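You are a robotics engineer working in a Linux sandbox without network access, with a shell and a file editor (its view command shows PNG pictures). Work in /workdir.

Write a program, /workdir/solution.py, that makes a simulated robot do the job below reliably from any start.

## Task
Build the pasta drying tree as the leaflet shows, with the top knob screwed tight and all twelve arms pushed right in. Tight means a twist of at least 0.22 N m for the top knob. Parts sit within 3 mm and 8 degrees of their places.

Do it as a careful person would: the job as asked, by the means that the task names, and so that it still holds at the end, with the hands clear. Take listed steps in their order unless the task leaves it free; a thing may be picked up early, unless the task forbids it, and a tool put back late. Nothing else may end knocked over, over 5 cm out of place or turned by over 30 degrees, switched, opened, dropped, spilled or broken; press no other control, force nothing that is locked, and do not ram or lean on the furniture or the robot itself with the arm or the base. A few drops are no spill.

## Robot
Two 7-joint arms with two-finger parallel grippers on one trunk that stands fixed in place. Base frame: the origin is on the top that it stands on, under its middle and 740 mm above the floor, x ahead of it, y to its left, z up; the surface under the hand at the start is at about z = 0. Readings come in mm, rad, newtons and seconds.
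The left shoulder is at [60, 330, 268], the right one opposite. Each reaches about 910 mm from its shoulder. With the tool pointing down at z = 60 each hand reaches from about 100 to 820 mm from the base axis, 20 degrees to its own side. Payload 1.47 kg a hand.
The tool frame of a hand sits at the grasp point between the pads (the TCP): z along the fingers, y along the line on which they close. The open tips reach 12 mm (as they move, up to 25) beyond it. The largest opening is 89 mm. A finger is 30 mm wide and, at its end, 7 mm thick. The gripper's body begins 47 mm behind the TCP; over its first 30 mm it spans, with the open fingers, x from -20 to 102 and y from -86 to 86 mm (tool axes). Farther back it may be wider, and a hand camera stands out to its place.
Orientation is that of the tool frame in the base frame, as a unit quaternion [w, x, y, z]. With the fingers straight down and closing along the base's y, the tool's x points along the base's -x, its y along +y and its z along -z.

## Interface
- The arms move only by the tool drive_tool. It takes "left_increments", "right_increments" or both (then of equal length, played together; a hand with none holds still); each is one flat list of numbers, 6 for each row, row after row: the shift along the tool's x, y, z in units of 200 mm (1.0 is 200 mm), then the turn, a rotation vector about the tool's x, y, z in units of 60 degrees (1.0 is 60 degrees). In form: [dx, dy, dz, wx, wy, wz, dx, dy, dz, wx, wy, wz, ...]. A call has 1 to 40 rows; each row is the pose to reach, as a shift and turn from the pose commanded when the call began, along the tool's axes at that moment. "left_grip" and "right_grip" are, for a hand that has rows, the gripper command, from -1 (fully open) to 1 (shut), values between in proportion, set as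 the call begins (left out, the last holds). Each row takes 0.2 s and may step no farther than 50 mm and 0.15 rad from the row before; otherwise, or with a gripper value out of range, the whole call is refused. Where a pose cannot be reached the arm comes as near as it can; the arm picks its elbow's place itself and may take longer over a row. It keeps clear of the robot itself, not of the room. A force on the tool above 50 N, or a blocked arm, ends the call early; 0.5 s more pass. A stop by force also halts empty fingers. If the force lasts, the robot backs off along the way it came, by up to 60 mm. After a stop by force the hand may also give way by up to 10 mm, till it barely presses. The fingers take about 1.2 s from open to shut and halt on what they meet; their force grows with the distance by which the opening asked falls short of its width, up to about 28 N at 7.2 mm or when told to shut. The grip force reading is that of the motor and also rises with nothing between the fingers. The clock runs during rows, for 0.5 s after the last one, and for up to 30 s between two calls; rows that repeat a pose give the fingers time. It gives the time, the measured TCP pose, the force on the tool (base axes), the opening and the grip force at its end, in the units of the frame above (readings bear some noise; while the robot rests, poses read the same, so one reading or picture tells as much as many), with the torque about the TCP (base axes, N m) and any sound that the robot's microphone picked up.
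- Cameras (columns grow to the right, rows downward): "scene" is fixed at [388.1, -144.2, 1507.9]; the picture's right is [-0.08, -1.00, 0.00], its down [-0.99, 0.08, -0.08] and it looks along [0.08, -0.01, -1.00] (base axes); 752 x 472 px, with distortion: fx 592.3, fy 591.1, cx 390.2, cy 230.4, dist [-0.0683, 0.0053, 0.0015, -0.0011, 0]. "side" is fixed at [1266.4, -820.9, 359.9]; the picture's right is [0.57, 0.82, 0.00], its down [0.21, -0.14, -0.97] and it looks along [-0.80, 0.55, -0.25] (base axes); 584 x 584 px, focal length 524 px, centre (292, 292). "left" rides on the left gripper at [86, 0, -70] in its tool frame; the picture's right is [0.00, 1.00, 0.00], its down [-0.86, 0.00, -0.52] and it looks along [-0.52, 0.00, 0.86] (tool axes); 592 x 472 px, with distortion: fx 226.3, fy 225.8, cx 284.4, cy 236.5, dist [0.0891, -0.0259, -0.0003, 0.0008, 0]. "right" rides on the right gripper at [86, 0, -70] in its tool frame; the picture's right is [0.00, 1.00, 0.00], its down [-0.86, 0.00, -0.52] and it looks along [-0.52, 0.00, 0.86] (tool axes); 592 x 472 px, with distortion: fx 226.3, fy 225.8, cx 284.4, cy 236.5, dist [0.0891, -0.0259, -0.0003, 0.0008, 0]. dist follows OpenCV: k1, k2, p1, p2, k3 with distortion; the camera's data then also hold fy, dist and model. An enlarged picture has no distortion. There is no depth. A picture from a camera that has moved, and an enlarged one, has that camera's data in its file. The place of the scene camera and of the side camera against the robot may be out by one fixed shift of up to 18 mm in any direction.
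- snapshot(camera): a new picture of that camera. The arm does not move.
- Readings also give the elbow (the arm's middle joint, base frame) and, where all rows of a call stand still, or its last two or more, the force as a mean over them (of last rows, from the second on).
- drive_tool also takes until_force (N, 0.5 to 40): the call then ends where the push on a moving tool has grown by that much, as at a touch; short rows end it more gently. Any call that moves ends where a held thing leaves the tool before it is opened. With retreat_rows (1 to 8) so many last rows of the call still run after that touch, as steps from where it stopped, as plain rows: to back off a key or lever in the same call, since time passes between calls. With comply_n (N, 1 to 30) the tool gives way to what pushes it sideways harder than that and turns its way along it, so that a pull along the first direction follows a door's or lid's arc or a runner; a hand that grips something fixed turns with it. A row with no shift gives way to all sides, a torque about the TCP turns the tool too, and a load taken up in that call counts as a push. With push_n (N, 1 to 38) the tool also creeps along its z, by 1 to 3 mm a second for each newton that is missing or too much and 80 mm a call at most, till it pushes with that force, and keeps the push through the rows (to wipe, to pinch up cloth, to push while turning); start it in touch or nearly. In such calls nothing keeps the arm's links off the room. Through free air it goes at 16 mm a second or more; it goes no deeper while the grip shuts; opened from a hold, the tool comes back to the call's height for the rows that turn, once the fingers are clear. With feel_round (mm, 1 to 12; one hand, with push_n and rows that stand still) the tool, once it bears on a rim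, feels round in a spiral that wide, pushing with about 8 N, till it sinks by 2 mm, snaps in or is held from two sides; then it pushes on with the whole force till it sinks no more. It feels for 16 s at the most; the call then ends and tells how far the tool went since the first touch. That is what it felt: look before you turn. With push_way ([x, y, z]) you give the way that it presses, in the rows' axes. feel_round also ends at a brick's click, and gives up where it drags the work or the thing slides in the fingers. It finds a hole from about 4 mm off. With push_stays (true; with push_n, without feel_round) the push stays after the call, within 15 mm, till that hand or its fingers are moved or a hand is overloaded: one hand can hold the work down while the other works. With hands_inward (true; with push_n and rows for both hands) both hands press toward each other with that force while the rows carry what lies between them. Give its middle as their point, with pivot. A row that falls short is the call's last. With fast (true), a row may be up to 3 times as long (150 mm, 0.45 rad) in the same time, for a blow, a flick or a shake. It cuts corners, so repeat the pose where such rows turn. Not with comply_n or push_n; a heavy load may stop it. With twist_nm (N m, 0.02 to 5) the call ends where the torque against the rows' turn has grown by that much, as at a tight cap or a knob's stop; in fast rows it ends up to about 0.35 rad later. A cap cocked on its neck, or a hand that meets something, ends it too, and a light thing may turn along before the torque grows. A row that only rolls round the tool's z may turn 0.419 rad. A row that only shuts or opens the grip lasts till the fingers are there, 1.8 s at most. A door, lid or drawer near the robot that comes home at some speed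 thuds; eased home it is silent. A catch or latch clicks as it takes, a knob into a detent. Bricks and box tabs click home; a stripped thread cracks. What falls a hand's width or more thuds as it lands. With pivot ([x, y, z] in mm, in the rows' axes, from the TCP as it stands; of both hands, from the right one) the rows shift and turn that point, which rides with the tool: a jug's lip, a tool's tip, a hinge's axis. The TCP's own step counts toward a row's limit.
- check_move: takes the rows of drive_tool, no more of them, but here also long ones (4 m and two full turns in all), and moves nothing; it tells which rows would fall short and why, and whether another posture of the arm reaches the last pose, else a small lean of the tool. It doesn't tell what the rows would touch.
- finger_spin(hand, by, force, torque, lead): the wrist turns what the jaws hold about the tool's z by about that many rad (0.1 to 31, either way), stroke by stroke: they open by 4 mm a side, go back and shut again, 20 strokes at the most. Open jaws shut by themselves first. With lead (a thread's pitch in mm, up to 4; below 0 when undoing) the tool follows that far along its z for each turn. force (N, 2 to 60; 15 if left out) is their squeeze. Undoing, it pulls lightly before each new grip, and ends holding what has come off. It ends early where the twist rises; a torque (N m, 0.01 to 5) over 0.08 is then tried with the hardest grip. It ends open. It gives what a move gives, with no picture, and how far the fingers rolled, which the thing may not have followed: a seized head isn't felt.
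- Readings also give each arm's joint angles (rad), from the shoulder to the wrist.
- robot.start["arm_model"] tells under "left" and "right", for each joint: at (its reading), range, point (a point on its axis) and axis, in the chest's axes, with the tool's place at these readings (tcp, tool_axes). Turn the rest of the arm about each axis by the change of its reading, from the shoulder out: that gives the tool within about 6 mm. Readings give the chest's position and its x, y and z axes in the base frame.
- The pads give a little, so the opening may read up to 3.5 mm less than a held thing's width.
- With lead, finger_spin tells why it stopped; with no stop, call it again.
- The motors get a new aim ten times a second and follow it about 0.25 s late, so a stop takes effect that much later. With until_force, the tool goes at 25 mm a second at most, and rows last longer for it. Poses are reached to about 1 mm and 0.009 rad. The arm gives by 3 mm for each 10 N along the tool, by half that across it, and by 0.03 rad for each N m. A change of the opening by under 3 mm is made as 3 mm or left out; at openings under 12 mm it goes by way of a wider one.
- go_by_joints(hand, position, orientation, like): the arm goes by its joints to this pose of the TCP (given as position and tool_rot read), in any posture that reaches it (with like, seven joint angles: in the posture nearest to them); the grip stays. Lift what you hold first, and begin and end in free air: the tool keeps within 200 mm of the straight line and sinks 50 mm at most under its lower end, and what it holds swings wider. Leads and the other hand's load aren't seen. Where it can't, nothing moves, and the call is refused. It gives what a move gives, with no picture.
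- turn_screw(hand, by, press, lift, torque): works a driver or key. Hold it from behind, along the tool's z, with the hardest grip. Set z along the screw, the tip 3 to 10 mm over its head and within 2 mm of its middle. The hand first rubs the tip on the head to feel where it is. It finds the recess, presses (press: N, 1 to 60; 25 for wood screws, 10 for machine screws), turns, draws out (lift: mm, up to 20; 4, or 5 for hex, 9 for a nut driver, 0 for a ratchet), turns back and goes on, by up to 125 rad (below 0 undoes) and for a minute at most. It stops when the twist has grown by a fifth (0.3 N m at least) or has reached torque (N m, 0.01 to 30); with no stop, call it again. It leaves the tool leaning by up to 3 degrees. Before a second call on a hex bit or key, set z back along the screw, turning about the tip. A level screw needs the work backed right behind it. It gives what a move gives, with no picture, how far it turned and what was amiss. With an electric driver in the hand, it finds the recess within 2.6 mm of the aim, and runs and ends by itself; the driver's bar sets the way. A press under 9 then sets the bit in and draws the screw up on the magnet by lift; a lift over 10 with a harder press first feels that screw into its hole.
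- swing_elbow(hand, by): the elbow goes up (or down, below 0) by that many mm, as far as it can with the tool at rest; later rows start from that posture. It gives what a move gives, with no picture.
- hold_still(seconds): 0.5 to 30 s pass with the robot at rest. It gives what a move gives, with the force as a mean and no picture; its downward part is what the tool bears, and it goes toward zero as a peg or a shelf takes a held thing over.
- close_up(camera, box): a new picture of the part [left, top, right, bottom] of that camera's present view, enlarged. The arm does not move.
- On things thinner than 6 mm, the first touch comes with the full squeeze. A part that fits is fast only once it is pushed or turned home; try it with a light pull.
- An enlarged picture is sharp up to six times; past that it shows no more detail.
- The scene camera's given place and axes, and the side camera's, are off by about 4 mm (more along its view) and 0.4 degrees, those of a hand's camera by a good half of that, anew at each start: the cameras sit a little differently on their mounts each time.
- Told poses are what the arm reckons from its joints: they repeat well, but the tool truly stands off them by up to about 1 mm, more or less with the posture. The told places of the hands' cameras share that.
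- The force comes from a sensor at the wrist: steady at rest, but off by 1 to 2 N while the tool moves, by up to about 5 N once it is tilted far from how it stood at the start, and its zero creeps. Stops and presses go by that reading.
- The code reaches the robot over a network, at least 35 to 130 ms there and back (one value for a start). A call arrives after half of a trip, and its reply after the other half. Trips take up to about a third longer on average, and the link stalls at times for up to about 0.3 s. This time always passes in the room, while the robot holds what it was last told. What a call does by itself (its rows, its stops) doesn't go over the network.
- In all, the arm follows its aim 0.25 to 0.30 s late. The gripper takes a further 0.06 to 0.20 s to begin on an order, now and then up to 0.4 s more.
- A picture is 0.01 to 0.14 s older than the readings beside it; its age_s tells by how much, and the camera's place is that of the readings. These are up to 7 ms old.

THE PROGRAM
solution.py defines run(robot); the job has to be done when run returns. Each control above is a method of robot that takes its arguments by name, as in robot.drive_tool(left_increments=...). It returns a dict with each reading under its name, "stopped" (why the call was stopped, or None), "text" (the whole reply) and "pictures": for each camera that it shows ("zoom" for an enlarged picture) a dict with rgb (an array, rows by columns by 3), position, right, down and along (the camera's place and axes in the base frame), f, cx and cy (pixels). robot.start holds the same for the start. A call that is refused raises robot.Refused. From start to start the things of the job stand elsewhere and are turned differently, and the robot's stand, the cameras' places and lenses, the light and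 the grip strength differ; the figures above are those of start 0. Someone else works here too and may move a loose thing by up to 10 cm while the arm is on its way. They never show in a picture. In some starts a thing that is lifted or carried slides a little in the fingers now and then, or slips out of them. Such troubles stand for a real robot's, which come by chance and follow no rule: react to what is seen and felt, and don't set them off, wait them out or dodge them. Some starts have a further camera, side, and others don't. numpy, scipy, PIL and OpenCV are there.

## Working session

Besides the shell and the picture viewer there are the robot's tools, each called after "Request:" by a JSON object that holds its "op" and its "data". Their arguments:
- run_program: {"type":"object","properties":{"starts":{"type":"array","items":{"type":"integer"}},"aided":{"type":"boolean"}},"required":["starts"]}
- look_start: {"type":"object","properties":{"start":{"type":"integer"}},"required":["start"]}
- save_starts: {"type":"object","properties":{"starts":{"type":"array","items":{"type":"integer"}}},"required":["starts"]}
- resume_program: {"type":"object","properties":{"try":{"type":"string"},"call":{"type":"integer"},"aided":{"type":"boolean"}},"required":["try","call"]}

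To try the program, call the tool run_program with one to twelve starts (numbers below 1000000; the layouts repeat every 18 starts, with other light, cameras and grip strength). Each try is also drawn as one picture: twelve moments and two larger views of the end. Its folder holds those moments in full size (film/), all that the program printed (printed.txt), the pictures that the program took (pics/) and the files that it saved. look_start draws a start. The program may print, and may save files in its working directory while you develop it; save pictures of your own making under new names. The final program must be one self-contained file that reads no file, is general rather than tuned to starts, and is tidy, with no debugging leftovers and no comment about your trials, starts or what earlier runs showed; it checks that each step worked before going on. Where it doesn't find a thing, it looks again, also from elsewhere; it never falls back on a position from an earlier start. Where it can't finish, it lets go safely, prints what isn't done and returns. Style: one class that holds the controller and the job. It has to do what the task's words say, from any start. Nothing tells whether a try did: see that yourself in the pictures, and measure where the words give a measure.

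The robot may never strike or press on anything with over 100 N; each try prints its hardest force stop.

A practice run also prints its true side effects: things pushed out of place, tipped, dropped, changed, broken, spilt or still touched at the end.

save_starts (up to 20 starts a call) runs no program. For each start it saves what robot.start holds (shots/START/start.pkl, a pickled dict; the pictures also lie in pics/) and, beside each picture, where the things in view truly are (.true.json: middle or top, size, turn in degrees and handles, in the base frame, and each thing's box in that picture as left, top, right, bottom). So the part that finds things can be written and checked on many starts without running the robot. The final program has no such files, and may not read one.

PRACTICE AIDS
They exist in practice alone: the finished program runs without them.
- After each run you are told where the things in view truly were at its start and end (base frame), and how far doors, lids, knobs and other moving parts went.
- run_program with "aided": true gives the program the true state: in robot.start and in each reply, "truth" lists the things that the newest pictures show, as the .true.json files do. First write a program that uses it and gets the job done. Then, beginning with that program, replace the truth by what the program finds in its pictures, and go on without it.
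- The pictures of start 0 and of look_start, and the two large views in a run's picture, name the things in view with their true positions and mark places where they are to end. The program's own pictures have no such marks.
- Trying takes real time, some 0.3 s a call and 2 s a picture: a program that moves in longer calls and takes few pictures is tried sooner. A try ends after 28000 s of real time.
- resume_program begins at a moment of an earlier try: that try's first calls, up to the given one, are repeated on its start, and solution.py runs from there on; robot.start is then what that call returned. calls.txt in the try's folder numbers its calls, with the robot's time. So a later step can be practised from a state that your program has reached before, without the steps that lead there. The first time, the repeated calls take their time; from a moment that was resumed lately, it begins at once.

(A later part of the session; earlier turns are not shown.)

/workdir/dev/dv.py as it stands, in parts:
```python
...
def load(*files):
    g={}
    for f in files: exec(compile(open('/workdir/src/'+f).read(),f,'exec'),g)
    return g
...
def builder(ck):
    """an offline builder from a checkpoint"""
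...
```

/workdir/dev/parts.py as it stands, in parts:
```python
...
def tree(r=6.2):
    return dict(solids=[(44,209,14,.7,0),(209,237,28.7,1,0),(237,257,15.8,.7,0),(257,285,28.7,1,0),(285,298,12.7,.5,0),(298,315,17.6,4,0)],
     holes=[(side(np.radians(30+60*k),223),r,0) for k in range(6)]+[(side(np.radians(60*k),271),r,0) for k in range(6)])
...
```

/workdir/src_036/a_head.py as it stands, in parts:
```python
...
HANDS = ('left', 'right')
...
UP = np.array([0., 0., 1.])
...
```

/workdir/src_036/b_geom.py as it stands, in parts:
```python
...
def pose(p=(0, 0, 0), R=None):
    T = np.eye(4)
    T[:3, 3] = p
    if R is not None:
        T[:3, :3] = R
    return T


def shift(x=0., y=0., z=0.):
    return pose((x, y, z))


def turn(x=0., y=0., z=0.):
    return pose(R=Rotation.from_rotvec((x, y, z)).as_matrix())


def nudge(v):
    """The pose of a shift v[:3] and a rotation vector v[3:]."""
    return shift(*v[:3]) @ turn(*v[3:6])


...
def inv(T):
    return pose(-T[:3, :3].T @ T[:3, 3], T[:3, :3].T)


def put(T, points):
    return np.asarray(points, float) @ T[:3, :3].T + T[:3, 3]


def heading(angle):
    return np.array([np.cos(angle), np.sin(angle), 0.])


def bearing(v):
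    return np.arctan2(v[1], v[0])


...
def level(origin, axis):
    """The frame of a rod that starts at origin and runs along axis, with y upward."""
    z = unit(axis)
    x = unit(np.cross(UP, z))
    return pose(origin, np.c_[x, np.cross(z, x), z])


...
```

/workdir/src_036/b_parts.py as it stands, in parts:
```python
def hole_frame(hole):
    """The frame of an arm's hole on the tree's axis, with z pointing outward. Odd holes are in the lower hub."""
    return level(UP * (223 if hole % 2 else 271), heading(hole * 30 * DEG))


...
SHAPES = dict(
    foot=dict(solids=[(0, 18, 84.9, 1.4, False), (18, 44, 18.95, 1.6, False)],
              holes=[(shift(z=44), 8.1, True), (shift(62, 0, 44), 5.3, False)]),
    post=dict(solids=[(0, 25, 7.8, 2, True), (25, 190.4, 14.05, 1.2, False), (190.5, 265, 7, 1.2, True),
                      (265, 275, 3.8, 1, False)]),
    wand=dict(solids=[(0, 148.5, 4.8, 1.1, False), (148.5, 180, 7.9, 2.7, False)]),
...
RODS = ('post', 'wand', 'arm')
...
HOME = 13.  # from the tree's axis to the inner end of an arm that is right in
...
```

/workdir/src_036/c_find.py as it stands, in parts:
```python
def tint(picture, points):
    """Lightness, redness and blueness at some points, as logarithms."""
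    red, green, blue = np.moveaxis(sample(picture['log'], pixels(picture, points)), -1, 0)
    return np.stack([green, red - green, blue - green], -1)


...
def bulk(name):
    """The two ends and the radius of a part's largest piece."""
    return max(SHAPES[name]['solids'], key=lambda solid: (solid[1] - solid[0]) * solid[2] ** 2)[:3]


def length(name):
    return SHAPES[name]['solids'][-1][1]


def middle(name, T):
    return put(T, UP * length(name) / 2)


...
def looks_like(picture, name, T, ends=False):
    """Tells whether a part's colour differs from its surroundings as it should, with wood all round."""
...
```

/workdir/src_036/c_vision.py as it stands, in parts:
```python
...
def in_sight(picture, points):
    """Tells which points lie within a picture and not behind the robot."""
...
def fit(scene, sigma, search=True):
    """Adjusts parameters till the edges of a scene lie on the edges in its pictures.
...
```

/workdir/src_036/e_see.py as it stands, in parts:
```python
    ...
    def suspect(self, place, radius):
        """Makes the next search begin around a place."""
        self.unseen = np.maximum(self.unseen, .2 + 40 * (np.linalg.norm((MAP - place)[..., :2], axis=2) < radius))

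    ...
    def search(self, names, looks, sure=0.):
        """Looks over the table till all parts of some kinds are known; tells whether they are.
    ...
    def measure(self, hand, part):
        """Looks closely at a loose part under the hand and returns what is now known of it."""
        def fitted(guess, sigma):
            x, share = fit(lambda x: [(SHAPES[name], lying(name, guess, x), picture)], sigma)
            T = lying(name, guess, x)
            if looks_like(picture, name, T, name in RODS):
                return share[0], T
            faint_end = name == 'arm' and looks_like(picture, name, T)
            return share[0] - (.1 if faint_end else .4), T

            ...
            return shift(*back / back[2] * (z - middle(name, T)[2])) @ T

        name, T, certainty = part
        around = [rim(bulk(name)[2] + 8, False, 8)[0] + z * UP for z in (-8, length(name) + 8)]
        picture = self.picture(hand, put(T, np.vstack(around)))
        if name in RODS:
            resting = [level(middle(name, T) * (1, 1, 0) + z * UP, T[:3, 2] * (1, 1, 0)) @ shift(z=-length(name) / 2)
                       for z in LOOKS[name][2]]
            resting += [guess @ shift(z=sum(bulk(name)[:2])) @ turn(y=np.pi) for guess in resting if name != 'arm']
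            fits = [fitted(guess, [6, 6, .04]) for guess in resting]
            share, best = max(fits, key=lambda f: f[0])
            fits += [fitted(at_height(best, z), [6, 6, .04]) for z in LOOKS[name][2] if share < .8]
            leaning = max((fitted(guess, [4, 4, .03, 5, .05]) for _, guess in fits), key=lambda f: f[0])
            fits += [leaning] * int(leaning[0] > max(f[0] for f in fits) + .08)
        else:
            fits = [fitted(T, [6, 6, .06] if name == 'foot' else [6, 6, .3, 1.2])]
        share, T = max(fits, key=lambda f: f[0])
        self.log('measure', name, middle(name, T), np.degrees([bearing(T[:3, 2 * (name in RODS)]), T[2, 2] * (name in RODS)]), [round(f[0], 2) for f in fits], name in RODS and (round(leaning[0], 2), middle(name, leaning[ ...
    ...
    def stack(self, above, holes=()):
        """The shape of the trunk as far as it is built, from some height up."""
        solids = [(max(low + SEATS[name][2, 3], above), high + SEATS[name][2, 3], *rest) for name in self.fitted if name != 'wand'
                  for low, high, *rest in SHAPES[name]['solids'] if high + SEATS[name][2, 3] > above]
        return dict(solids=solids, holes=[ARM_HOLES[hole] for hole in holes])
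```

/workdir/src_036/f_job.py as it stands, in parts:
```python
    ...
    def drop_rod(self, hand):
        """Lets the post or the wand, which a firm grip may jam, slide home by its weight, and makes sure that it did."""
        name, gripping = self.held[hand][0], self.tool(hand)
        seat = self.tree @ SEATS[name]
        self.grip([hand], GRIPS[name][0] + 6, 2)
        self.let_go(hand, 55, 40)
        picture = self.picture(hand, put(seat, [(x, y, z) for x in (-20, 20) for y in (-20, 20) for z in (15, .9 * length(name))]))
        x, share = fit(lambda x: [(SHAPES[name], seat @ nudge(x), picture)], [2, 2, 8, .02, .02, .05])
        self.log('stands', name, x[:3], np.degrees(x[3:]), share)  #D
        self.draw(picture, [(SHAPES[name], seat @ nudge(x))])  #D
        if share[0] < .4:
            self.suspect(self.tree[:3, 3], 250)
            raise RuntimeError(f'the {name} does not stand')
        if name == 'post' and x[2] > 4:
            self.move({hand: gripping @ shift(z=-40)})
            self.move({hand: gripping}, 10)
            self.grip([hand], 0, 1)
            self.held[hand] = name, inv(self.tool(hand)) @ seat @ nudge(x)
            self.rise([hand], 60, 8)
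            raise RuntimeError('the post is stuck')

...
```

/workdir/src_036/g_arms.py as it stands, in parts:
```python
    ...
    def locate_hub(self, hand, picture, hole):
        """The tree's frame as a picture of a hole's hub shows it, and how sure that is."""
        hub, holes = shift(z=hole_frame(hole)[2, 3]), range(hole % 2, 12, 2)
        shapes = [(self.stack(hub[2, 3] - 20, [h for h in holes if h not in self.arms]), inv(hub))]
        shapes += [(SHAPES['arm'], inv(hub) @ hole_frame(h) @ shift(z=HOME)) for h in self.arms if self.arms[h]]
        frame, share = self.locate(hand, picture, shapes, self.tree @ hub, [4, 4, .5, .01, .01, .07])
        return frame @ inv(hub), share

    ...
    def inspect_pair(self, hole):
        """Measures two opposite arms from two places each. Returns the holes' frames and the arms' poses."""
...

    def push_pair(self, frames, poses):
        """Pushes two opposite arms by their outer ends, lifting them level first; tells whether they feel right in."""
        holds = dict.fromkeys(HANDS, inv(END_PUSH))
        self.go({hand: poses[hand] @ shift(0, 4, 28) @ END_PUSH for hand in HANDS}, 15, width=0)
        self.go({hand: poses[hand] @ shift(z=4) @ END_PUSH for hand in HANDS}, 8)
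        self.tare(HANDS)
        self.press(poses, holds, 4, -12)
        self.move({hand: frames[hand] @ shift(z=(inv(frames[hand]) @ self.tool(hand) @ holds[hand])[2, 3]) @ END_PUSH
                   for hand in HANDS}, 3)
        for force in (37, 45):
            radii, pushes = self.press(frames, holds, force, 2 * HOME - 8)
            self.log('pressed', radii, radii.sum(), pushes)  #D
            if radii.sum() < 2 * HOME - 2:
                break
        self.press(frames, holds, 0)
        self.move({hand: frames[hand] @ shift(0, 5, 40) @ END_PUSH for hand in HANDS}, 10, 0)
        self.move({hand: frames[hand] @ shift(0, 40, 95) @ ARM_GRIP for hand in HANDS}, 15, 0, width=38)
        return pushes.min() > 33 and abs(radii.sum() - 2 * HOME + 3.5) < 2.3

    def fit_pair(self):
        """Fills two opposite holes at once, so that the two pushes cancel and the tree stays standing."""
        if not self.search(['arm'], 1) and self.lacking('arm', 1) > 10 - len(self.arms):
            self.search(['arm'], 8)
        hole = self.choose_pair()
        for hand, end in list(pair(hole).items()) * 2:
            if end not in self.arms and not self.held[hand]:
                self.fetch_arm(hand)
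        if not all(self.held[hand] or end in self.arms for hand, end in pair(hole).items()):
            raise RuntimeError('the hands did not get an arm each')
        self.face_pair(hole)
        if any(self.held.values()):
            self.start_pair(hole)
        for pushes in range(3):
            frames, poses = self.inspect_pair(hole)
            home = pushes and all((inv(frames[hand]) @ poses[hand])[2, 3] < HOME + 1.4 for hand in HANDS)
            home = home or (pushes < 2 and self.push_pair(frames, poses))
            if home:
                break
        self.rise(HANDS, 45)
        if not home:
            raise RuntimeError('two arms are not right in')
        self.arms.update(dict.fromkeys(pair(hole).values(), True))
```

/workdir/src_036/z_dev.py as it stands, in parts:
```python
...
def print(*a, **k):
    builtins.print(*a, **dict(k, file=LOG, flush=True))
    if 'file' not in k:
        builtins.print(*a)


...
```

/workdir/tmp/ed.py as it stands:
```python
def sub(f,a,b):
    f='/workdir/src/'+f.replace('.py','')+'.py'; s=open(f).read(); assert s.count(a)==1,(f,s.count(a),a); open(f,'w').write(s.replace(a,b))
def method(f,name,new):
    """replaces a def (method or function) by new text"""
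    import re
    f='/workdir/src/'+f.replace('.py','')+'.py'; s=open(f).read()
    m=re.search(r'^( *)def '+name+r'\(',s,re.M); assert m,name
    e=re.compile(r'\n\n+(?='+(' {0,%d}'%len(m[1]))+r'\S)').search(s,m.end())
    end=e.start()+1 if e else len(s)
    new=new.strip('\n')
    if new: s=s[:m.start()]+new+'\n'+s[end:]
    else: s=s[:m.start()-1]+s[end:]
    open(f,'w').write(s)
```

View /workdir/tmp/w1016.png

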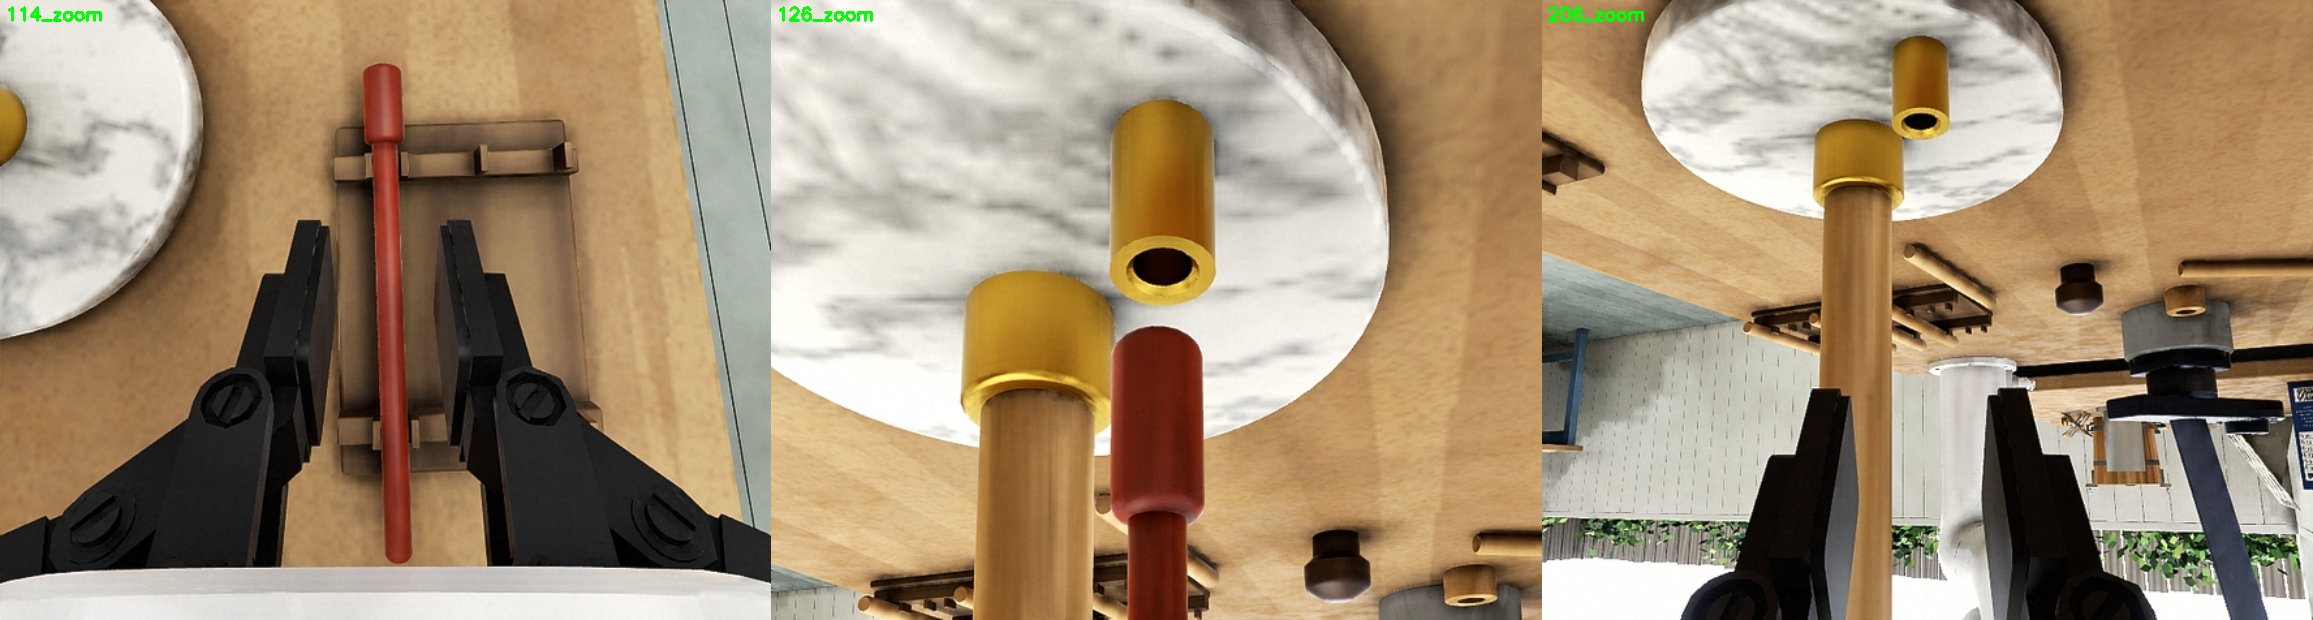

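```bash
cd /workdir; for s in 1021 1020; do tail -130 runs/036_start$s/calls.txt | awk '{printf "%s:%s ", $1, ($4=="drive_tool"? $2 : $4)}'; echo; echo; done; ls runs/036_start1021/pics/*.png | sed 's/.*\///' | sort -n | tail -8 | tr '\n' ' '; grep -h "stands post" runs/03[2-5]_start*/log.txt | sed 's/.*\[//' | tr '\n' ' '; echo; grep -h -E "pressed|inspect" runs/035_start*/log.txt | grep pressed | awk '{print $(NF-2)}' | head -0; grep -h -E " pressed " runs/03[45]_start*/log.txt | sed -E 's/.*\] ([0-9.]+) \[.*/\1/' | sort -n | tr '\n' ' '
```

```text
1026:1369.7 1027:1370.9 1028:go_by_joints 1029:go_by_joints 1030:close_up 1031:1375.8 1032:1378.7 1033:1380.2 1034:1382.0 1035:go_by_joints 1036:go_by_joints 1037:1386.8 1038:close_up 1039:1388.1 1040:1391.3 1041:1392.2 1042:1393.8 1043:1394.8 1044:1397.2 1045:1398.9 1046:go_by_joints 1047:go_by_joints 1048:go_by_joints 1049:1406.2 1050:close_up 1051:1407.6 1052:1411.0 1053:1412.8 1054:1413.8 1055:1415.0 1056:go_by_joints 1057:go_by_joints 1058:go_by_joints 1059:go_by_joints 1060:go_by_joints 1061:go_by_joints 1062:close_up 1063:1428.6 1064:1431.4 1065:1432.4 1066:1433.8 1067:1435.8 1068:go_by_joints 1069:1438.5 1070:close_up 1071:1439.8 1072:1443.2 1073:1445.0 1074:1446.0 1075:1447.2 1076:go_by_joints 1077:go_by_joints 1078:go_by_joints 1079:go_by_joints 1080:go_by_joints 1081:go_by_joints 1082:go_by_joints 1083:go_by_joints 1084:go_by_joints 1085:go_by_joints 1086:go_by_joints 1087:1468.7 1088:close_up 1089:close_up 1090:1471.1 1091:1472.5 1092:1473.7 1093:1474.7 1094:1475.8 1095:1476.8 1096:1477.8 1097:1478.8 1098:1479.8 1099:1480.8 1100:1481.8 1101:1482.8 1102:1483.8 1103:1484.8 1104:1485.8 1105:1486.8 1106:1487.8 1107:1488.8 1108:1489.8 1109:1490.8 1110:1491.8 1111:1492.8 1112:1493.8 1113:1494.8 1114:1495.9 1115:1496.9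 1116:1497.9 1117:1498.9 1118:1499.9 1119:1500.9 1120:1501.9 1121:1502.9 1122:1503.9 1123:1504.9 1124:1506.9 1125:1508.2 1126:close_up 1127:close_up 1128:1509.9 1129:close_up 1130:close_up 1131:1512.5 1132:1514.1 1133:1515.3 1134:1516.3 1135:1517.4 1136:1518.4 1137:1519.4 1138:1520.8 1139:1521.8 1140:1522.8 1141:1523.9 1142:1524.9 1143:1525.9 1144:1526.9 1145:1527.9 1146:1528.9 1147:1529.9 1148:1530.9 1149:1531.9 1150:1532.9 1151:1533.9 1152:1534.9 1153:1536.4 1154:1537.9 1155:1538.9 

920:1282.1 921:go_by_joints 922:go_by_joints 923:go_by_joints 924:go_by_joints 925:1290.5 926:close_up 927:1291.8 928:1295.2 929:1296.0 930:1297.8 931:1299.0 932:1300.2 933:1301.9 934:go_by_joints 935:go_by_joints 936:1306.5 937:close_up 938:1307.9 939:1311.2 940:1313.2 941:1314.4 942:1315.7 943:go_by_joints 944:go_by_joints 945:go_by_joints 946:go_by_joints 947:go_by_joints 948:go_by_joints 949:go_by_joints 950:close_up 951:1329.8 952:1332.3 953:1334.4 954:1336.2 955:go_by_joints 956:go_by_joints 957:go_by_joints 958:1342.4 959:close_up 960:1343.8 961:1347.3 962:1348.1 963:1349.9 964:1350.9 965:1352.3 966:go_by_joints 967:go_by_joints 968:go_by_joints 969:go_by_joints 970:go_by_joints 971:go_by_joints 972:go_by_joints 973:go_by_joints 974:go_by_joints 975:go_by_joints 976:go_by_joints 977:go_by_joints 978:go_by_joints 979:1375.9 980:close_up 981:close_up 982:1378.2 983:1379.6 984:1380.8 985:1381.8 986:1382.8 987:1383.8 988:1384.8 989:1385.8 990:1386.8 991:1387.8 992:1388.8 993:1389.8 994:1390.8 995:1391.8 996:1392.8 997:1393.8 998:1394.8 999:1395.8 1000:1396.8 1001:1397.7 1002:1398.7 1003:1399.7 1004:1400.9 1005:1401.9 1006:1402.9 1007:1403.9 1008:1404.9 1009:1405.9 1010:1406.9 1011:1408.0 1012:1409.0 1013:1410.0 1014:1411.0 1015:1412.0 1016:1413.0 1017:1414.6 1018:1415.8 1019:close_up 1020:close_up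 1021:go_by_joints 1022:1418.4 1023:close_up 1024:close_up 1025:1420.7 1026:1422.1 1027:1423.3 1028:1424.3 1029:1425.4 1030:1426.4 1031:1427.4 1032:1428.5 1033:1429.5 1034:1430.5 1035:1431.5 1036:1432.5 1037:1433.5 1038:1434.5 1039:1435.5 1040:1436.5 1041:1437.5 1042:1438.5 1043:1439.5 1044:1440.5 1045:1441.5 1046:1442.5 1047:1443.8 1048:1446.0 1049:1447.0 

1130_zoom.png 1138_zoom.png 1157_zoom.png 1158_zoom.png 1195_zoom.png 1196_zoom.png 1198_zoom.png 1199_zoom.png 0.72] 0.77] 0.79] 0.7] 0.79] 0.78] 0.72] 0.76] 0.76] 0.76] 0.78] 0.71] 0.75] 0.74] 0.79] 0.79] 0.75] 0.77] 0.77] 0.81] 0.72] 0.72] 0.77] 0.77] 0.76] 0.73] 0.72] 
20.99 21.28 21.3 21.35 21.6 21.62 21.7 21.88 21.89 21.96 22.01 22.05 22.07 22.09 22.13 22.13 22.15 22.23 22.24 22.31 22.31 22.33 22.36 22.37 22.37 22.4 22.43 22.43 22.44 22.44 22.45 22.46 22.46 22.47 22.51 22.57 22.59 22.59 22.6 22.6 22.61 22.65 22.66 22.71 22.73 22.75 22.84 22.86 22.87 22.87 22.88 22.89 22.9 22.92 22.95 22.96 23.0 23.01 23.04 23.06 23.07 23.08 23.1 23.12 23.15 23.22 23.23 23.26 23.27 23.31 23.34 23.35 23.44 23.44 23.46 23.47 23.51 23.52 23.63 23.65 23.7 23.71 23.74 24.01 25.87 26.48 26.74 27.24 29.1 29.98 
```

```bash
cd /workdir; cat > tmp/t52.py <<'E'
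import sys,re,os; sys.path.insert(0,'/workdir/dev')
from dv import *
b,G=builder('/workdir/runs/035_start149/ck0912.pkl')
def pic(run,n):
    f=f'/workdir/runs/{run}/pics/{n}'; p=json.load(open(f+'.json')); p['rgb']=cv2.imread(f+'.png')[...,::-1].copy()
    u,_,v=np.linalg.svd(np.c_[p['right'],p['down'],p['along']]); p['eye']=G.pose(p['position'],u@v); p['blockers']=np.zeros((0,4))
    p['log']=np.log(cv2.GaussianBlur(p['rgb'].astype(np.float32),(0,0),.7)+25); return p
if __name__=='__main__':
    p=pic('036_start1016','114_zoom')
    for c in ([561,-170,21],):
      for a in (133,-47):
        for d in (0,-15,15,-31,31):
            u=G.heading(a*G.DEG); T=G.level(np.array(c,float),u)@G.shift(z=-90+d)
            b.picture=lambda *a:p; b.loose=[]; b.phantoms=[]; out=[]; b.log=lambda *a:out.append(a)
            try: b.measure('right',('wand',T,1)); ok='ok'
            except RuntimeError: ok='NO'
            print(a,d,ok,out[0][2],out[0][3],np.array(out[0][4]))
E
python3 tmp/t52.py
```

```text
133 0 ok [ 579.02 -191.61   20.5 ] [-46.8   0. ] [0.98 0.66 0.99 0.65]
133 -15 ok [ 579.03 -191.63   20.5 ] [-46.8   0. ] [0.98 0.61 0.99 0.62]
133 15 ok [ 579.  -191.6   20.5] [-46.8   0. ] [0.97 0.67 0.99 0.54]
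133 -31 ok [ 591.73 -205.16   24.27] [-46.81  -1.24] [0.67 0.64 0.83 0.64 0.92]
133 31 ok [ 557.93 -169.14   20.5 ] [-46.96   0.  ] [0.27 0.19 0.76 0.56 0.76 0.57]
-47 0 ok [ 557.93 -169.14   20.5 ] [-46.96   0.  ] [0.77 0.56 0.27 0.1  0.76 0.57]
-47 -15 ok [ 557.92 -169.13   20.5 ] [-46.96   0.  ] [0.66 0.59 0.28 0.19 0.76 0.58]
-47 15 ok [ 579.  -191.6   20.5] [-46.8   0. ] [0.99 0.55 0.66 0.83]
-47 -31 NO [ 527.99 -137.31   20.5 ] [133.19   0.  ] [0.07 0.06 0.13 0.11 0.19 0.04]
-47 31 ok [ 579.01 -191.61   20.5 ] [-46.8   0. ] [0.99 0.62 0.98 0.66]
```

```bash
cd /workdir; python3 - <<'E'
import glob,re
for f in sorted(glob.glob('runs/03[2-5]_start*/log.txt')):
    L=open(f).read().splitlines(); idx=[i for i,l in enumerate(L) if re.search(r' (pressed|inspect) ',l)]
    for k,i in enumerate(idx):
        m=re.search(r'pressed .*\] ([0-9.]+) \[',L[i])
        if m and float(m[1])>24.0:
            print(f); [print('   ',L[j][:130]) for j in idx[max(0,k-2):k+5]]
E
cat > tmp/t53.py <<'E'
import sys; sys.path.insert(0,'/workdir/tmp')
from t52 import *
a=[cv2.imread(f'runs/036_start1021/pics/{n}_zoom.png') for n in (1195,1198,1196,1199)]
cv2.imwrite('tmp/w1021.png',np.hstack([cv2.resize(x,(int(x.shape[1]*480/x.shape[0]),480)) for x in a]))
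b.tree=G.shift(394,-214.4,0)@G.turn(z=-104.5*G.DEG); b.arms={h:True for h in range(12)}; b.arms[0]=b.arms[6]=False; b.held=dict(left=None,right=None)
b.fitted=list(G.SEATS); b.log=lambda *a:print(*a)
for hand,end,ns in(('left',6,(1195,1198)),('right',0,(1196,1199))):
    P=[pic('036_start1021',f'{n}_zoom') for n in ns]
    for p in P:
        T,sh=b.locate_hub(hand,p,end); print(hand,p['position'],T[:3,3],np.degrees(G.bearing(T[:3,0])))
    T=b.locate_hub(hand,P[0],end)[0]; F=T@G.hole_frame(end)
    placed=lambda x:F@G.shift(z=26)@G.turn(x=x[1]+.02,y=x[2])@G.shift(z=x[0]-11)
    x,share=G.fit(lambda x:[(s,S,p) for p in P for s,S in((G.SHAPES['arm'],placed(x)),(b.stack(200),T))],[5,.045,.03]); print('arm',15+x[0],np.degrees(x[1:]),share)
E
python3 tmp/t53.py
```

```text
runs/032_start102/log.txt
    747 1078 inspect left [21.17  1.43  0.53] [0.9  0.86 0.72 0.62]
    747 1078 inspect right [13.   -0.58  0.71] [0.93 0.85 0.98 0.7 ]
    766 1101 pressed [19.89  9.33] 29.22 [36.65 37.61]
    769 1104 pressed [19.1   8.92] 28.03 [44.61 45.79]
    783 1117 inspect left [17.84 -0.25  2.08] [0.93 0.87 0.86 0.59]
    783 1117 inspect right [13.41  0.55 -2.12] [0.9  0.81 0.99 0.79]
    800 1138 pressed [17.49  9.77] 27.26 [37.15 37.78]
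runs/032_start102/log.txt
    747 1078 inspect right [13.   -0.58  0.71] [0.93 0.85 0.98 0.7 ]
    766 1101 pressed [19.89  9.33] 29.22 [36.65 37.61]
    769 1104 pressed [19.1   8.92] 28.03 [44.61 45.79]
    783 1117 inspect left [17.84 -0.25  2.08] [0.93 0.87 0.86 0.59]
    783 1117 inspect right [13.41  0.55 -2.12] [0.9  0.81 0.99 0.79]
    800 1138 pressed [17.49  9.77] 27.26 [37.15 37.78]
    804 1142 pressed [14.4   8.84] 23.23 [44.85 46.09]
runs/032_start102/log.txt
    783 1117 inspect left [17.84 -0.25  2.08] [0.93 0.87 0.86 0.59]
    783 1117 inspect right [13.41  0.55 -2.12] [0.9  0.81 0.99 0.79]
    800 1138 pressed [17.49  9.77] 27.26 [37.15 37.78]
    804 1142 pressed [14.4   8.84] 23.23 [44.85 46.09]
    921 1300 inspect left [13.54 -0.28  0.09] [0.97 0.85 0.99 0.77]
    921 1300 inspect right [13.01  1.69  1.36] [0.96 0.79 0.91 0.72]
    937 1319 pressed [13.95  8.67] 22.62 [36.7 36.6]
runs/032_start104/log.txt
    1441 1911 inspect left [21.48  0.62 -0.73] [0.81 0.79 0.93 0.73]
    1441 1911 inspect right [13.63  1.61 -0.13] [0.82 0.82 0.86 0.76]
    1457 1929 pressed [15.31 12.22] 27.53 [37.35 37.48]
    1459 1931 pressed [14.31 12.52] 26.83 [45.34 46.81]
    1474 1944 inspect left [19.4   1.81 -3.76] [0.74 0.78 0.75 0.79]
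    1474 1944 inspect right [14.14  1.91  0.08] [0.86 0.76 0.83 0.73]
    1490 1963 pressed [14.19 12.75] 26.94 [36.84 36.56]
runs/032_start104/log.txt
    1441 1911 inspect right [13.63  1.61 -0.13] [0.82 0.82 0.86 0.76]
    1457 1929 pressed [15.31 12.22] 27.53 [37.35 37.48]
    1459 1931 pressed [14.31 12.52] 26.83 [45.34 46.81]
    1474 1944 inspect left [19.4   1.81 -3.76] [0.74 0.78 0.75 0.79]
    1474 1944 inspect right [14.14  1.91  0.08] [0.86 0.76 0.83 0.73]
    1490 1963 pressed [14.19 12.75] 26.94 [36.84 36.56]
    1492 1965 pressed [13.75 13.08] 26.82 [44.05 44.48]
runs/032_start104/log.txt
    1474 1944 inspect left [19.4   1.81 -3.76] [0.74 0.78 0.75 0.79]
    1474 1944 inspect right [14.14  1.91  0.08] [0.86 0.76 0.83 0.73]
    1490 1963 pressed [14.19 12.75] 26.94 [36.84 36.56]
    1492 1965 pressed [13.75 13.08] 26.82 [44.05 44.48]
    1507 1979 inspect left [18.32  0.37 -3.27] [0.82 0.77 0.99 0.8 ]
    1507 1979 inspect right [14.    1.46  0.53] [0.82 0.76 0.86 0.77]
    1517 1987 inspect left [18.46  0.73 -2.98] [0.78 0.75 1.   0.83]
runs/032_start104/log.txt
    1474 1944 inspect right [14.14  1.91  0.08] [0.86 0.76 0.83 0.73]
    1490 1963 pressed [14.19 12.75] 26.94 [36.84 36.56]
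    1492 1965 pressed [13.75 13.08] 26.82 [44.05 44.48]
    1507 1979 inspect left [18.32  0.37 -3.27] [0.82 0.77 0.99 0.8 ]
    1507 1979 inspect right [14.    1.46  0.53] [0.82 0.76 0.86 0.77]
    1517 1987 inspect left [18.46  0.73 -2.98] [0.78 0.75 1.   0.83]
    1517 1987 inspect right [13.2   1.03  0.42] [0.91 0.72 0.85 0.65]
runs/032_start104/log.txt
    1517 1987 inspect left [18.46  0.73 -2.98] [0.78 0.75 1.   0.83]
    1517 1987 inspect right [13.2   1.03  0.42] [0.91 0.72 0.85 0.65]
    1533 2006 pressed [12.64 12.92] 25.56 [37.12 38.75]
    1540 2013 pressed [ 7.   16.24] 23.24 [44.68 46.38]
runs/032_start95/log.txt
    719 1008 inspect left [13.47 -0.49  0.38] [0.84 0.85 0.81 0.95]
    719 1008 inspect right [13.97 -2.17 -0.44] [0.75 0.78 0.8  0.8 ]
    735 1028 pressed [10.94 13.35] 24.29 [37.65 36.69]
    737 1030 pressed [10.74 13.69] 24.44 [44.51 44.21]
    849 1174 inspect left [13.44 -0.97  1.29] [0.88 0.74 0.79 1.  ]
    849 1174 inspect right [13.13  0.22  0.41] [0.84 0.78 0.76 0.45]
    865 1193 pressed [10.54 11.85] 22.39 [37.59 36.75]
runs/032_start95/log.txt
    719 1008 inspect right [13.97 -2.17 -0.44] [0.75 0.78 0.8  0.8 ]
    735 1028 pressed [10.94 13.35] 24.29 [37.65 36.69]
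    737 1030 pressed [10.74 13.69] 24.44 [44.51 44.21]
    849 1174 inspect left [13.44 -0.97  1.29] [0.88 0.74 0.79 1.  ]
    849 1174 inspect right [13.13  0.22  0.41] [0.84 0.78 0.76 0.45]
    865 1193 pressed [10.54 11.85] 22.39 [37.59 36.75]
    953 1300 inspect left [13.   -0.38  0.58] [0.88 0.87 0.91 0.82]
runs/034_start128/log.txt
    510 876 inspect left [22.57  1.49 -0.95] [0.85 0.94 0.88 0.95]
    510 876 inspect right [13.09 -0.55 -0.24] [0.73 0.85 0.84 0.85]
    523 892 pressed [19.16 10.83] 29.98 [36.38 37.31]
    525 894 pressed [18.57 10.53] 29.1 [47.06 47.69]
    538 905 inspect left [19.45 -0.03  1.03] [0.79 0.94 0.73 0.9 ]
    538 905 inspect right [13.76  0.4  -1.84] [0.69 0.76 0.91 0.65]
    555 925 pressed [13.03  9.89] 22.92 [37.  38.5]
runs/034_start128/log.txt
    510 876 inspect right [13.09 -0.55 -0.24] [0.73 0.85 0.84 0.85]
    523 892 pressed [19.16 10.83] 29.98 [36.38 37.31]
    525 894 pressed [18.57 10.53] 29.1 [47.06 47.69]
    538 905 inspect left [19.45 -0.03  1.03] [0.79 0.94 0.73 0.9 ]
    538 905 inspect right [13.76  0.4  -1.84] [0.69 0.76 0.91 0.65]
    555 925 pressed [13.03  9.89] 22.92 [37.  38.5]
    660 1066 inspect left [13.   -0.71 -0.13] [0.84 0.9  0.87 0.8 ]
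runs/035_start143/log.txt
    674 1038 inspect left [13.96  0.39  0.45] [0.93 0.87 0.88 0.9 ]
    674 1038 inspect right [13.6   1.17  0.34] [0.86 0.79 0.76 0.7 ]
    689 1056 pressed [11.55 12.47] 24.01 [38.05 37.7 ]
    691 1058 pressed [11.59 12.06] 23.65 [45.4  45.76]
    811 1226 inspect left [13.72  0.48  1.71] [0.89 0.86 0.77 0.1 ]
    811 1226 inspect right [13.8   0.65  0.93] [0.77 0.8  0.77 0.75]
    826 1245 pressed [12.04 10.84] 22.88 [37.54 37.24]
runs/035_start146/log.txt
    1305 1914 inspect left [19.18 -0.26 -0.92] [0.91 0.8  0.82 0.58]
    1305 1914 inspect right [14.12  2.11 -1.57] [0.94 0.84 0.95 0.69]
    1319 1932 pressed [14.   12.48] 26.48 [37.44 38.05]
    1323 1936 pressed [10.48 11.11] 21.6 [44.93 45.93]
runs/035_start148/log.txt
    1457 1961 inspect left [14.39  0.37 -0.66] [0.88 0.85 0.41 0.58]
    1457 1961 inspect right [18.14  0.29  1.09] [0.84 0.75 0.86 0.71]
    1473 1981 pressed [13.18 14.06] 27.24 [36.99 36.9 ]
    1475 1983 pressed [13.36 13.37] 26.74 [44.18 44.4 ]
    1489 1996 inspect left [13.53 -0.58 -1.17] [0.93 0.82 0.66 0.7 ]
    1489 1996 inspect right [17.42  0.43  1.93] [0.87 0.81 0.95 0.67]
    1507 2018 pressed [12.71 13.16] 25.87 [37.49 36.8 ]
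runs/035_start148/log.txt
    1457 1961 inspect right [18.14  0.29  1.09] [0.84 0.75 0.86 0.71]
    1473 1981 pressed [13.18 14.06] 27.24 [36.99 36.9 ]
    1475 1983 pressed [13.36 13.37] 26.74 [44.18 44.4 ]
    1489 1996 inspect left [13.53 -0.58 -1.17] [0.93 0.82 0.66 0.7 ]
    1489 1996 inspect right [17.42  0.43  1.93] [0.87 0.81 0.95 0.67]
    1507 2018 pressed [12.71 13.16] 25.87 [37.49 36.8 ]
    1510 2021 pressed [12.11 10.48] 22.59 [44.5 44.4]
runs/035_start148/log.txt
    1489 1996 inspect left [13.53 -0.58 -1.17] [0.93 0.82 0.66 0.7 ]
    1489 1996 inspect right [17.42  0.43  1.93] [0.87 0.81 0.95 0.67]
    1507 2018 pressed [12.71 13.16] 25.87 [37.49 36.8 ]
    1510 2021 pressed [12.11 10.48] 22.59 [44.5 44.4]
  locate left [ 1.56 -0.86 -0.57] [ 0.14 -0.04  0.05] [0.72 0.75 0.   0.75 0.09 0.53 0.87 0.48 0.88 0.35 0.78]
left [328.2, -149.9, 416.6] [ 392.78 -215.7    -0.57] -104.44702240629009
  locate left [ 1.03 -0.98 -0.04] [ 0.1  -0.96 -0.02] [0.6  0.   0.   0.   0.   0.62 0.82 0.64 0.84 0.38 0.5 ]
left [275.7, -96.6, 414.3] [ 392.79 -215.15   -0.04] -104.52063860155567
  locate left [ 1.56 -0.86 -0.57] [ 0.14 -0.04  0.05] [0.72 0.75 0.   0.75 0.09 0.53 0.87 0.48 0.88 0.35 0.78]
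arm 16.41781859695413 [-3.93  0.79] [0.85 0.69 0.79 0.51]
  locate right [ 0.09  1.09 -0.63] [ 0.14  0.03 -0.12] [0.65 0.74 0.35 0.72 0.23 0.78 0.65 0.   0.6  0.03 0.33]
right [457.8, -276.8, 415.2] [ 395.03 -214.76   -0.63] -104.61533841664199
  locate right [-0.98  0.09 -0.9 ] [ 0.2  -0.34 -1.12] [0.5  0.33 0.82 0.71 0.39 0.7  0.   0.   0.   0.   0.36]
right [511.9, -331.0, 415.4] [ 394.33 -213.47   -0.9 ] -105.61876893927789
  locate right [ 0.09  1.09 -0.63] [ 0.14  0.03 -0.12] [0.65 0.74 0.35 0.72 0.23 0.78 0.65 0.   0.6  0.03 0.33]
arm 12.473117352366192 [ 0.35 -2.1 ] [0.65 0.61 0.83 0.57]
```

View /workdir/tmp/w1021.png

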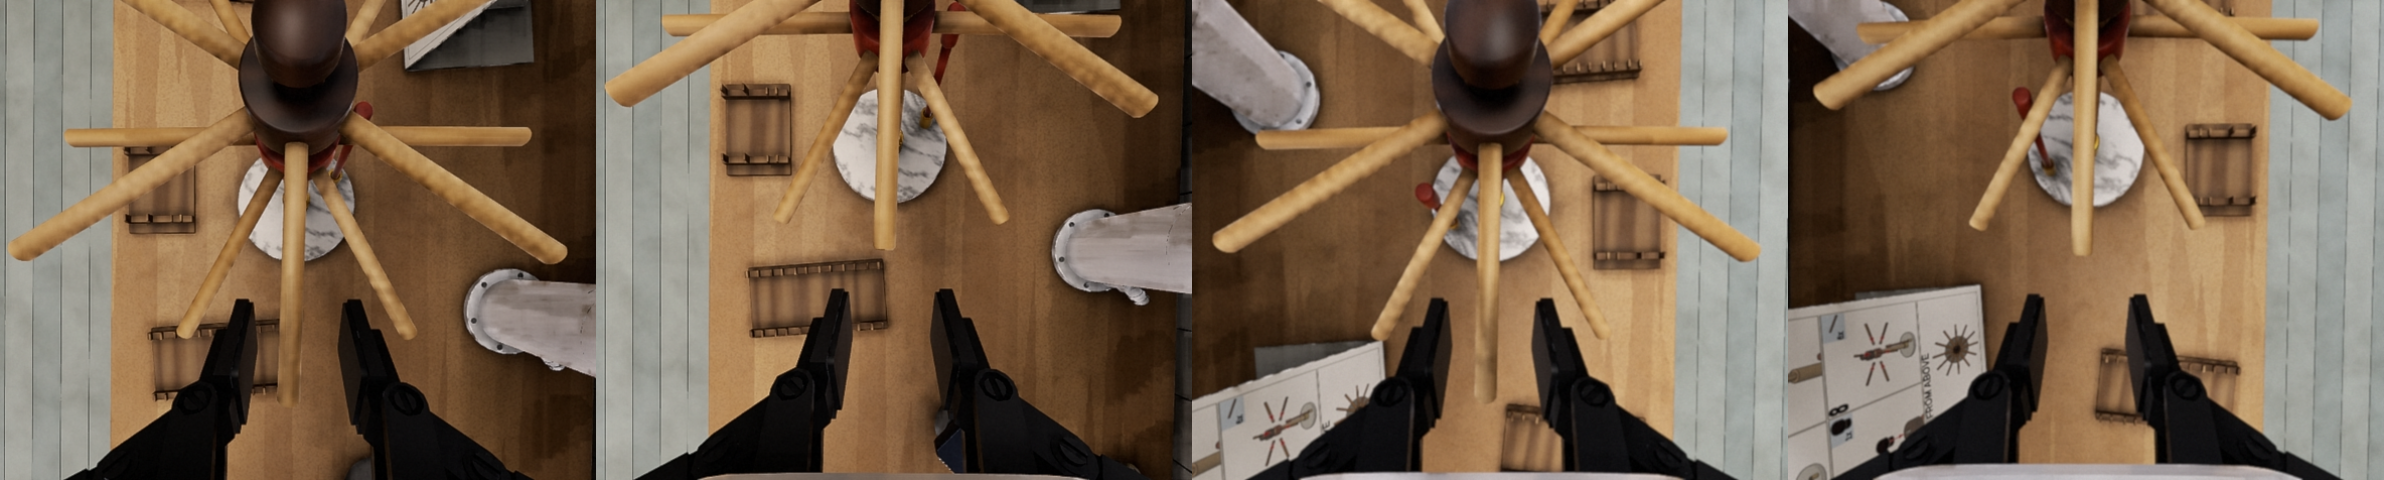

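```bash
cd /workdir; ls -l --time-style=full-iso runs/036_start*/film.png | awk '{print $7}' | sort | tr '\n' ' '; echo; grep -h " inspect " runs/03[2-5]_start*/log.txt | sed -E 's/.*(left|right) \[ *([0-9.]+).*/\2/' | awk '{h[int($1*2)/2]++} END{for(k in h) print k, h[k]}' | sort -n | tr '\n' ';'; echo
python3 - <<'E'
import sys; sys.path.insert(0,'tmp')
from ed import *
sub('g_arms','''        for pushes in range(3):
            frames, poses = self.inspect_pair(hole)
            home = pushes and all((inv(frames[hand]) @ poses[hand])[2, 3] < HOME + 1.4 for hand in HANDS)
            home = home or (pushes < 2 and self.push_pair(frames, poses))
            if home:
                break
''','''        felt = False
        for pushes in range(3):
            frames, poses = self.inspect_pair(hole)
            gap = max((inv(frames[hand]) @ poses[hand])[2, 3] for hand in HANDS) - HOME
            home = pushes and gap < (2.2 if felt else 1.4)
            if not home and pushes < 2:
                felt = self.push_pair(frames, poses, gap > 2.2)
                home = felt and gap < 2.2
            if home:
                break
''')
sub('g_arms','def push_pair(self, frames, poses):','def push_pair(self, frames, poses, firmly):')
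sub('g_arms','if radii.sum() < 2 * HOME - 2:\n','if radii.sum() < 2 * HOME - (3.5 if firmly else 2):\n')
sub('e_see','''            if looks_like(picture, name, T, name in RODS):
                return share[0], T
''','''            if name in ('post', 'wand'):  # an end that is out of sight may be imagined
                share = share - .5 * (1 - in_sight(picture, put(T, np.linspace(0, length(name), 30)[:, None] * UP)).mean())
            if looks_like(picture, name, T, name in RODS):
                return share[0], T
''')
sub('e_see','''            resting += [guess @ shift(z=sum(bulk(name)[:2])) @ turn(y=np.pi) for guess in resting if name != 'arm']
''','''            resting += [guess @ shift(z=span) @ turn(y=np.pi) for guess in resting if name != 'arm'
                        for span in (sum(bulk(name)[:2]), length(name))]
''')
sub('f_job','''        if share[0] < .4:
            self.suspect(self.tree[:3, 3], 250)
''','''        redness = np.median(tint(picture, put(seat @ nudge(x), np.linspace(35, 100, 12)[None, :, None] * UP))[..., 1])
        self.log('  redness', redness)  #D
        if share[0] < .55 or (name == 'wand' and redness < .55):
            self.suspect(self.tree[:3, 3], 250)
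''')
E
cat > tmp/t54.py <<'E'
import sys; sys.path.insert(0,'/workdir/tmp')
from t52 import *
def load(f):
    p=pickle.load(open(f,'rb')); p['log']=np.log(cv2.GaussianBlur(p['rgb'].astype(np.float32),(0,0),.7)+25); return p
def meas(p,name,T):
    b.picture=lambda *a:p; b.loose=[]; b.phantoms=[]; out=[]; b.log=lambda *a:out.append(a)
    try: R=b.measure('right',(name,T,1))[1]
    except RuntimeError: return 'NO %.2f'%max(out[0][4])
    return R,max(out[0][4]),sorted(out[0][4])
def check(tag,p,name,T0):
    res=[]
    for G0 in (T0,T0@G.shift(z=G.length(name))@G.turn(y=np.pi),T0@G.shift(z=sum(G.bulk(name)[:2]))@G.turn(y=np.pi)):
        r=meas(p,name,G0); res.append(r if isinstance(r,str) else '%s %.0f %.2f'%('ok' if r[0][:3,2]@T0[:3,2]>0 else 'FLIP',np.linalg.norm(G.middle(name,r[0])-G.middle(name,T0)),r[1]))
    print(tag,name,res,flush=True)
if sys.argv[1]=='r':
    for f in sorted(glob.glob('/workdir/runs/03[2-5]_start*/log.txt')):
        for l in open(f):
            m=re.match(r'(\d+) \d+ stands wand',l)
            if m:
                d=os.path.dirname(f); p=load(f'{d}/pic{int(m[1]):04d}.pkl'); T=pickle.load(open(glob.glob(f'{d}/ent{int(m[1]):04d}*')[0],'rb'))[0][1]
                print(round(float(np.median(G.tint(p,G.put(T,np.linspace(35,100,12)[None,:,None]*G.UP))[...,1])),2),end=' ')
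    p=pic('036_start1016','206_zoom'); print('empty',np.percentile(p['log'][200:330,270:320,0]-p['log'][200:330,270:320,1],[10,50,90,99]),np.percentile(p['log'][...,0]-p['log'][...,1],[50,90,99]))
    check('1016',pic('036_start1016','114_zoom'),'wand',G.level(np.array([558.,-169,20.5]),G.heading(133*G.DEG))@G.shift(z=-90))
for f in sorted(glob.glob('/workdir/runs/03[245]_start*/log.txt'))[int(sys.argv[1]=='r')::2]:
    for l in open(f):
        m=re.match(r'(\d+) \d+ measure (post|wand)',l)
        if m:
            d=os.path.dirname(f); T=pickle.load(open(glob.glob(f'{d}/ent{int(m[1]):04d}*')[0],'rb'))[0][1]
            check(d[-12:]+' '+m[1],load(f'{d}/pic{int(m[1]):04d}.pkl'),m[2],T)
E
export OMP_NUM_THREADS=1 OPENBLAS_NUM_THREADS=1; (timeout 100 python3 tmp/t54.py r > tmp/o1.txt 2>&1 & timeout 100 python3 tmp/t54.py s > tmp/o2.txt 2>&1; wait); cat tmp/o1.txt tmp/o2.txt
```

```text
00:00:00.000000000 00:00:00.000000000 00:00:00.000000000 00:00:00.000000000 00:00:00.000000000 00:00:00.000000000 00:00:00.000000000 00:00:00.000000000 00:00:00.000000000 00:00:00.000000000 00:00:00.000000000 00:00:00.000000000 
13 169;13.5 64;14 15;14.5 5;15 2;15.5 5;16 3;16.5 1;17 5;17.5 2;18 8;18.5 4;19 5;19.5 2;20 2;20.5 1;21 3;22.5 2;
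0.89 0.87 0.86 0.81 0.82 0.79 0.76 0.92 0.83 0.94 0.85 0.82 0.84 0.81 0.93 0.79 0.84 0.83 0.73 0.9 0.81 0.77 0.86 0.87 0.8 0.77 0.87 empty [0.01 0.14 0.29 0.34] [0.08 0.25 0.34]
1016 wand ['ok 1 0.96', 'ok 1 0.96', 'ok 1 0.96']
032_start104 36 post ['ok 2 0.71', 'ok 2 0.71', 'ok 2 0.71']
032_start104 60 wand ['ok 0 0.92', 'ok 0 0.92', 'ok 0 0.92']
032_start107 75 post ['ok 0 0.77', 'ok 0 0.77', 'ok 0 0.77']
032_start107 107 wand ['ok 0 0.87', 'ok 0 0.87', 'ok 0 0.87']
/032_start92 171 post ['ok 0 0.78', 'ok 0 0.78', 'ok 0 0.78']
/032_start95 89 post ['ok 0 0.74', 'ok 0 0.74', 'ok 0 0.74']
/032_start95 114 wand ['ok 0 0.94', 'ok 0 0.94', 'ok 0 0.94']
/032_start99 114 post ['ok 0 0.81', 'ok 0 0.81', 'ok 0 0.81']
/032_start99 145 wand ['ok 0 0.89', 'ok 0 0.89', 'ok 0 0.89']
034_start128 157 post ['ok 0 0.68', 'ok 0 0.68', 'ok 0 0.68']
034_start128 186 wand ['ok 0 0.83', 'ok 0 0.83', 'ok 0 0.83']
035_start141 66 post ['ok 0 0.73', 'ok 0 0.73', 'ok 0 0.73']
035_start141 100 wand ['ok 0 0.83', 'ok 0 0.83', 'ok 0 0.83']
035_start143 86 post ['ok 0 0.77', 'ok 0 0.77', 'ok 0 0.77']
035_start143 113 wand ['ok 0 0.92', 'ok 0 0.92', 'ok 0 0.92']
035_start145 129 post ['ok 0 0.78', 'ok 0 0.78', 'ok 0 0.78']
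035_start145 152 wand ['ok 0 0.85', 'ok 0 0.85', 'ok 0 0.85']
035_start147 93 post ['ok 0 0.80', 'ok 0 0.80', 'ok 0 0.80']
035_start147 118 wand ['ok 0 0.92', 'ok 0 0.92', 'ok 0 0.92']
035_start149 136 post ['ok 0 0.70', 'ok 0 0.70', 'ok 0 0.70']
035_start149 163 wand ['ok 0 0.95', 'ok 0 0.95', 'ok 0 0.95']
035_start151 46 post ['ok 0 0.76', 'ok 0 0.76', 'ok 0 0.76']
035_start151 72 wand ['ok 0 0.92', 'ok 0 0.92', 'ok 0 0.92']
032_start102 89 post ['ok 0 0.69', 'ok 0 0.69', 'ok 0 0.69']
032_start102 113 wand ['ok 0 0.85', 'ok 0 0.85', 'ok 0 0.85']
032_start106 51 post ['ok 0 0.81', 'ok 0 0.81', 'ok 0 0.81']
032_start106 76 wand ['ok 0 0.95', 'ok 0 0.95', 'ok 0 0.95']
/032_start91 104 post ['ok 0 0.85', 'ok 0 0.85', 'ok 0 0.85']
/032_start91 128 wand ['ok 0 0.93', 'ok 0 0.93', 'ok 0 0.93']
/032_start93 58 post ['ok 0 0.72', 'ok 0 0.72', 'ok 0 0.72']
/032_start93 82 wand ['ok 0 0.92', 'ok 0 0.92', 'ok 0 0.92']
/032_start97 110 post ['ok 0 0.74', 'ok 0 0.74', 'ok 0 0.74']
/032_start97 139 wand ['ok 0 0.85', 'ok 0 0.85', 'ok 0 0.85']
034_start129 80 post ['ok 0 0.73', 'ok 0 0.73', 'ok 0 0.73']
034_start129 105 wand ['ok 0 0.93', 'ok 0 0.93', 'ok 0 0.93']
035_start140 78 post ['ok 0 0.75', 'ok 0 0.75', 'ok 0 0.75']
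035_start140 102 wand ['ok 0 0.94', 'ok 0 0.94', 'ok 0 0.94']
035_start142 63 post ['ok 0 0.65', 'ok 0 0.65', 'ok 0 0.65']
035_start142 88 wand ['ok 0 0.87', 'ok 0 0.87', 'ok 0 0.87']
035_start144 47 post ['ok 0 0.79', 'ok 0 0.79', 'ok 0 0.79']
035_start144 74 wand ['ok 0 0.93', 'ok 0 0.93', 'ok 0 0.93']
035_start146 137 post ['ok 0 0.74', 'ok 0 0.74', 'ok 0 0.74']
035_start146 163 wand ['ok 0 0.82', 'ok 0 0.82', 'ok 0 0.82']
035_start148 56 post ['ok 0 0.83', 'ok 0 0.83', 'ok 0 0.83']
035_start148 80 wand ['ok 0 0.98', 'ok 0 0.98', 'ok 0 0.98']
035_start150 116 post ['ok 0 0.70', 'ok 0 0.70', 'ok 0 0.70']
035_start150 146 wand ['ok 0 0.93', 'ok 0 0.93', 'ok 0 0.93']
```

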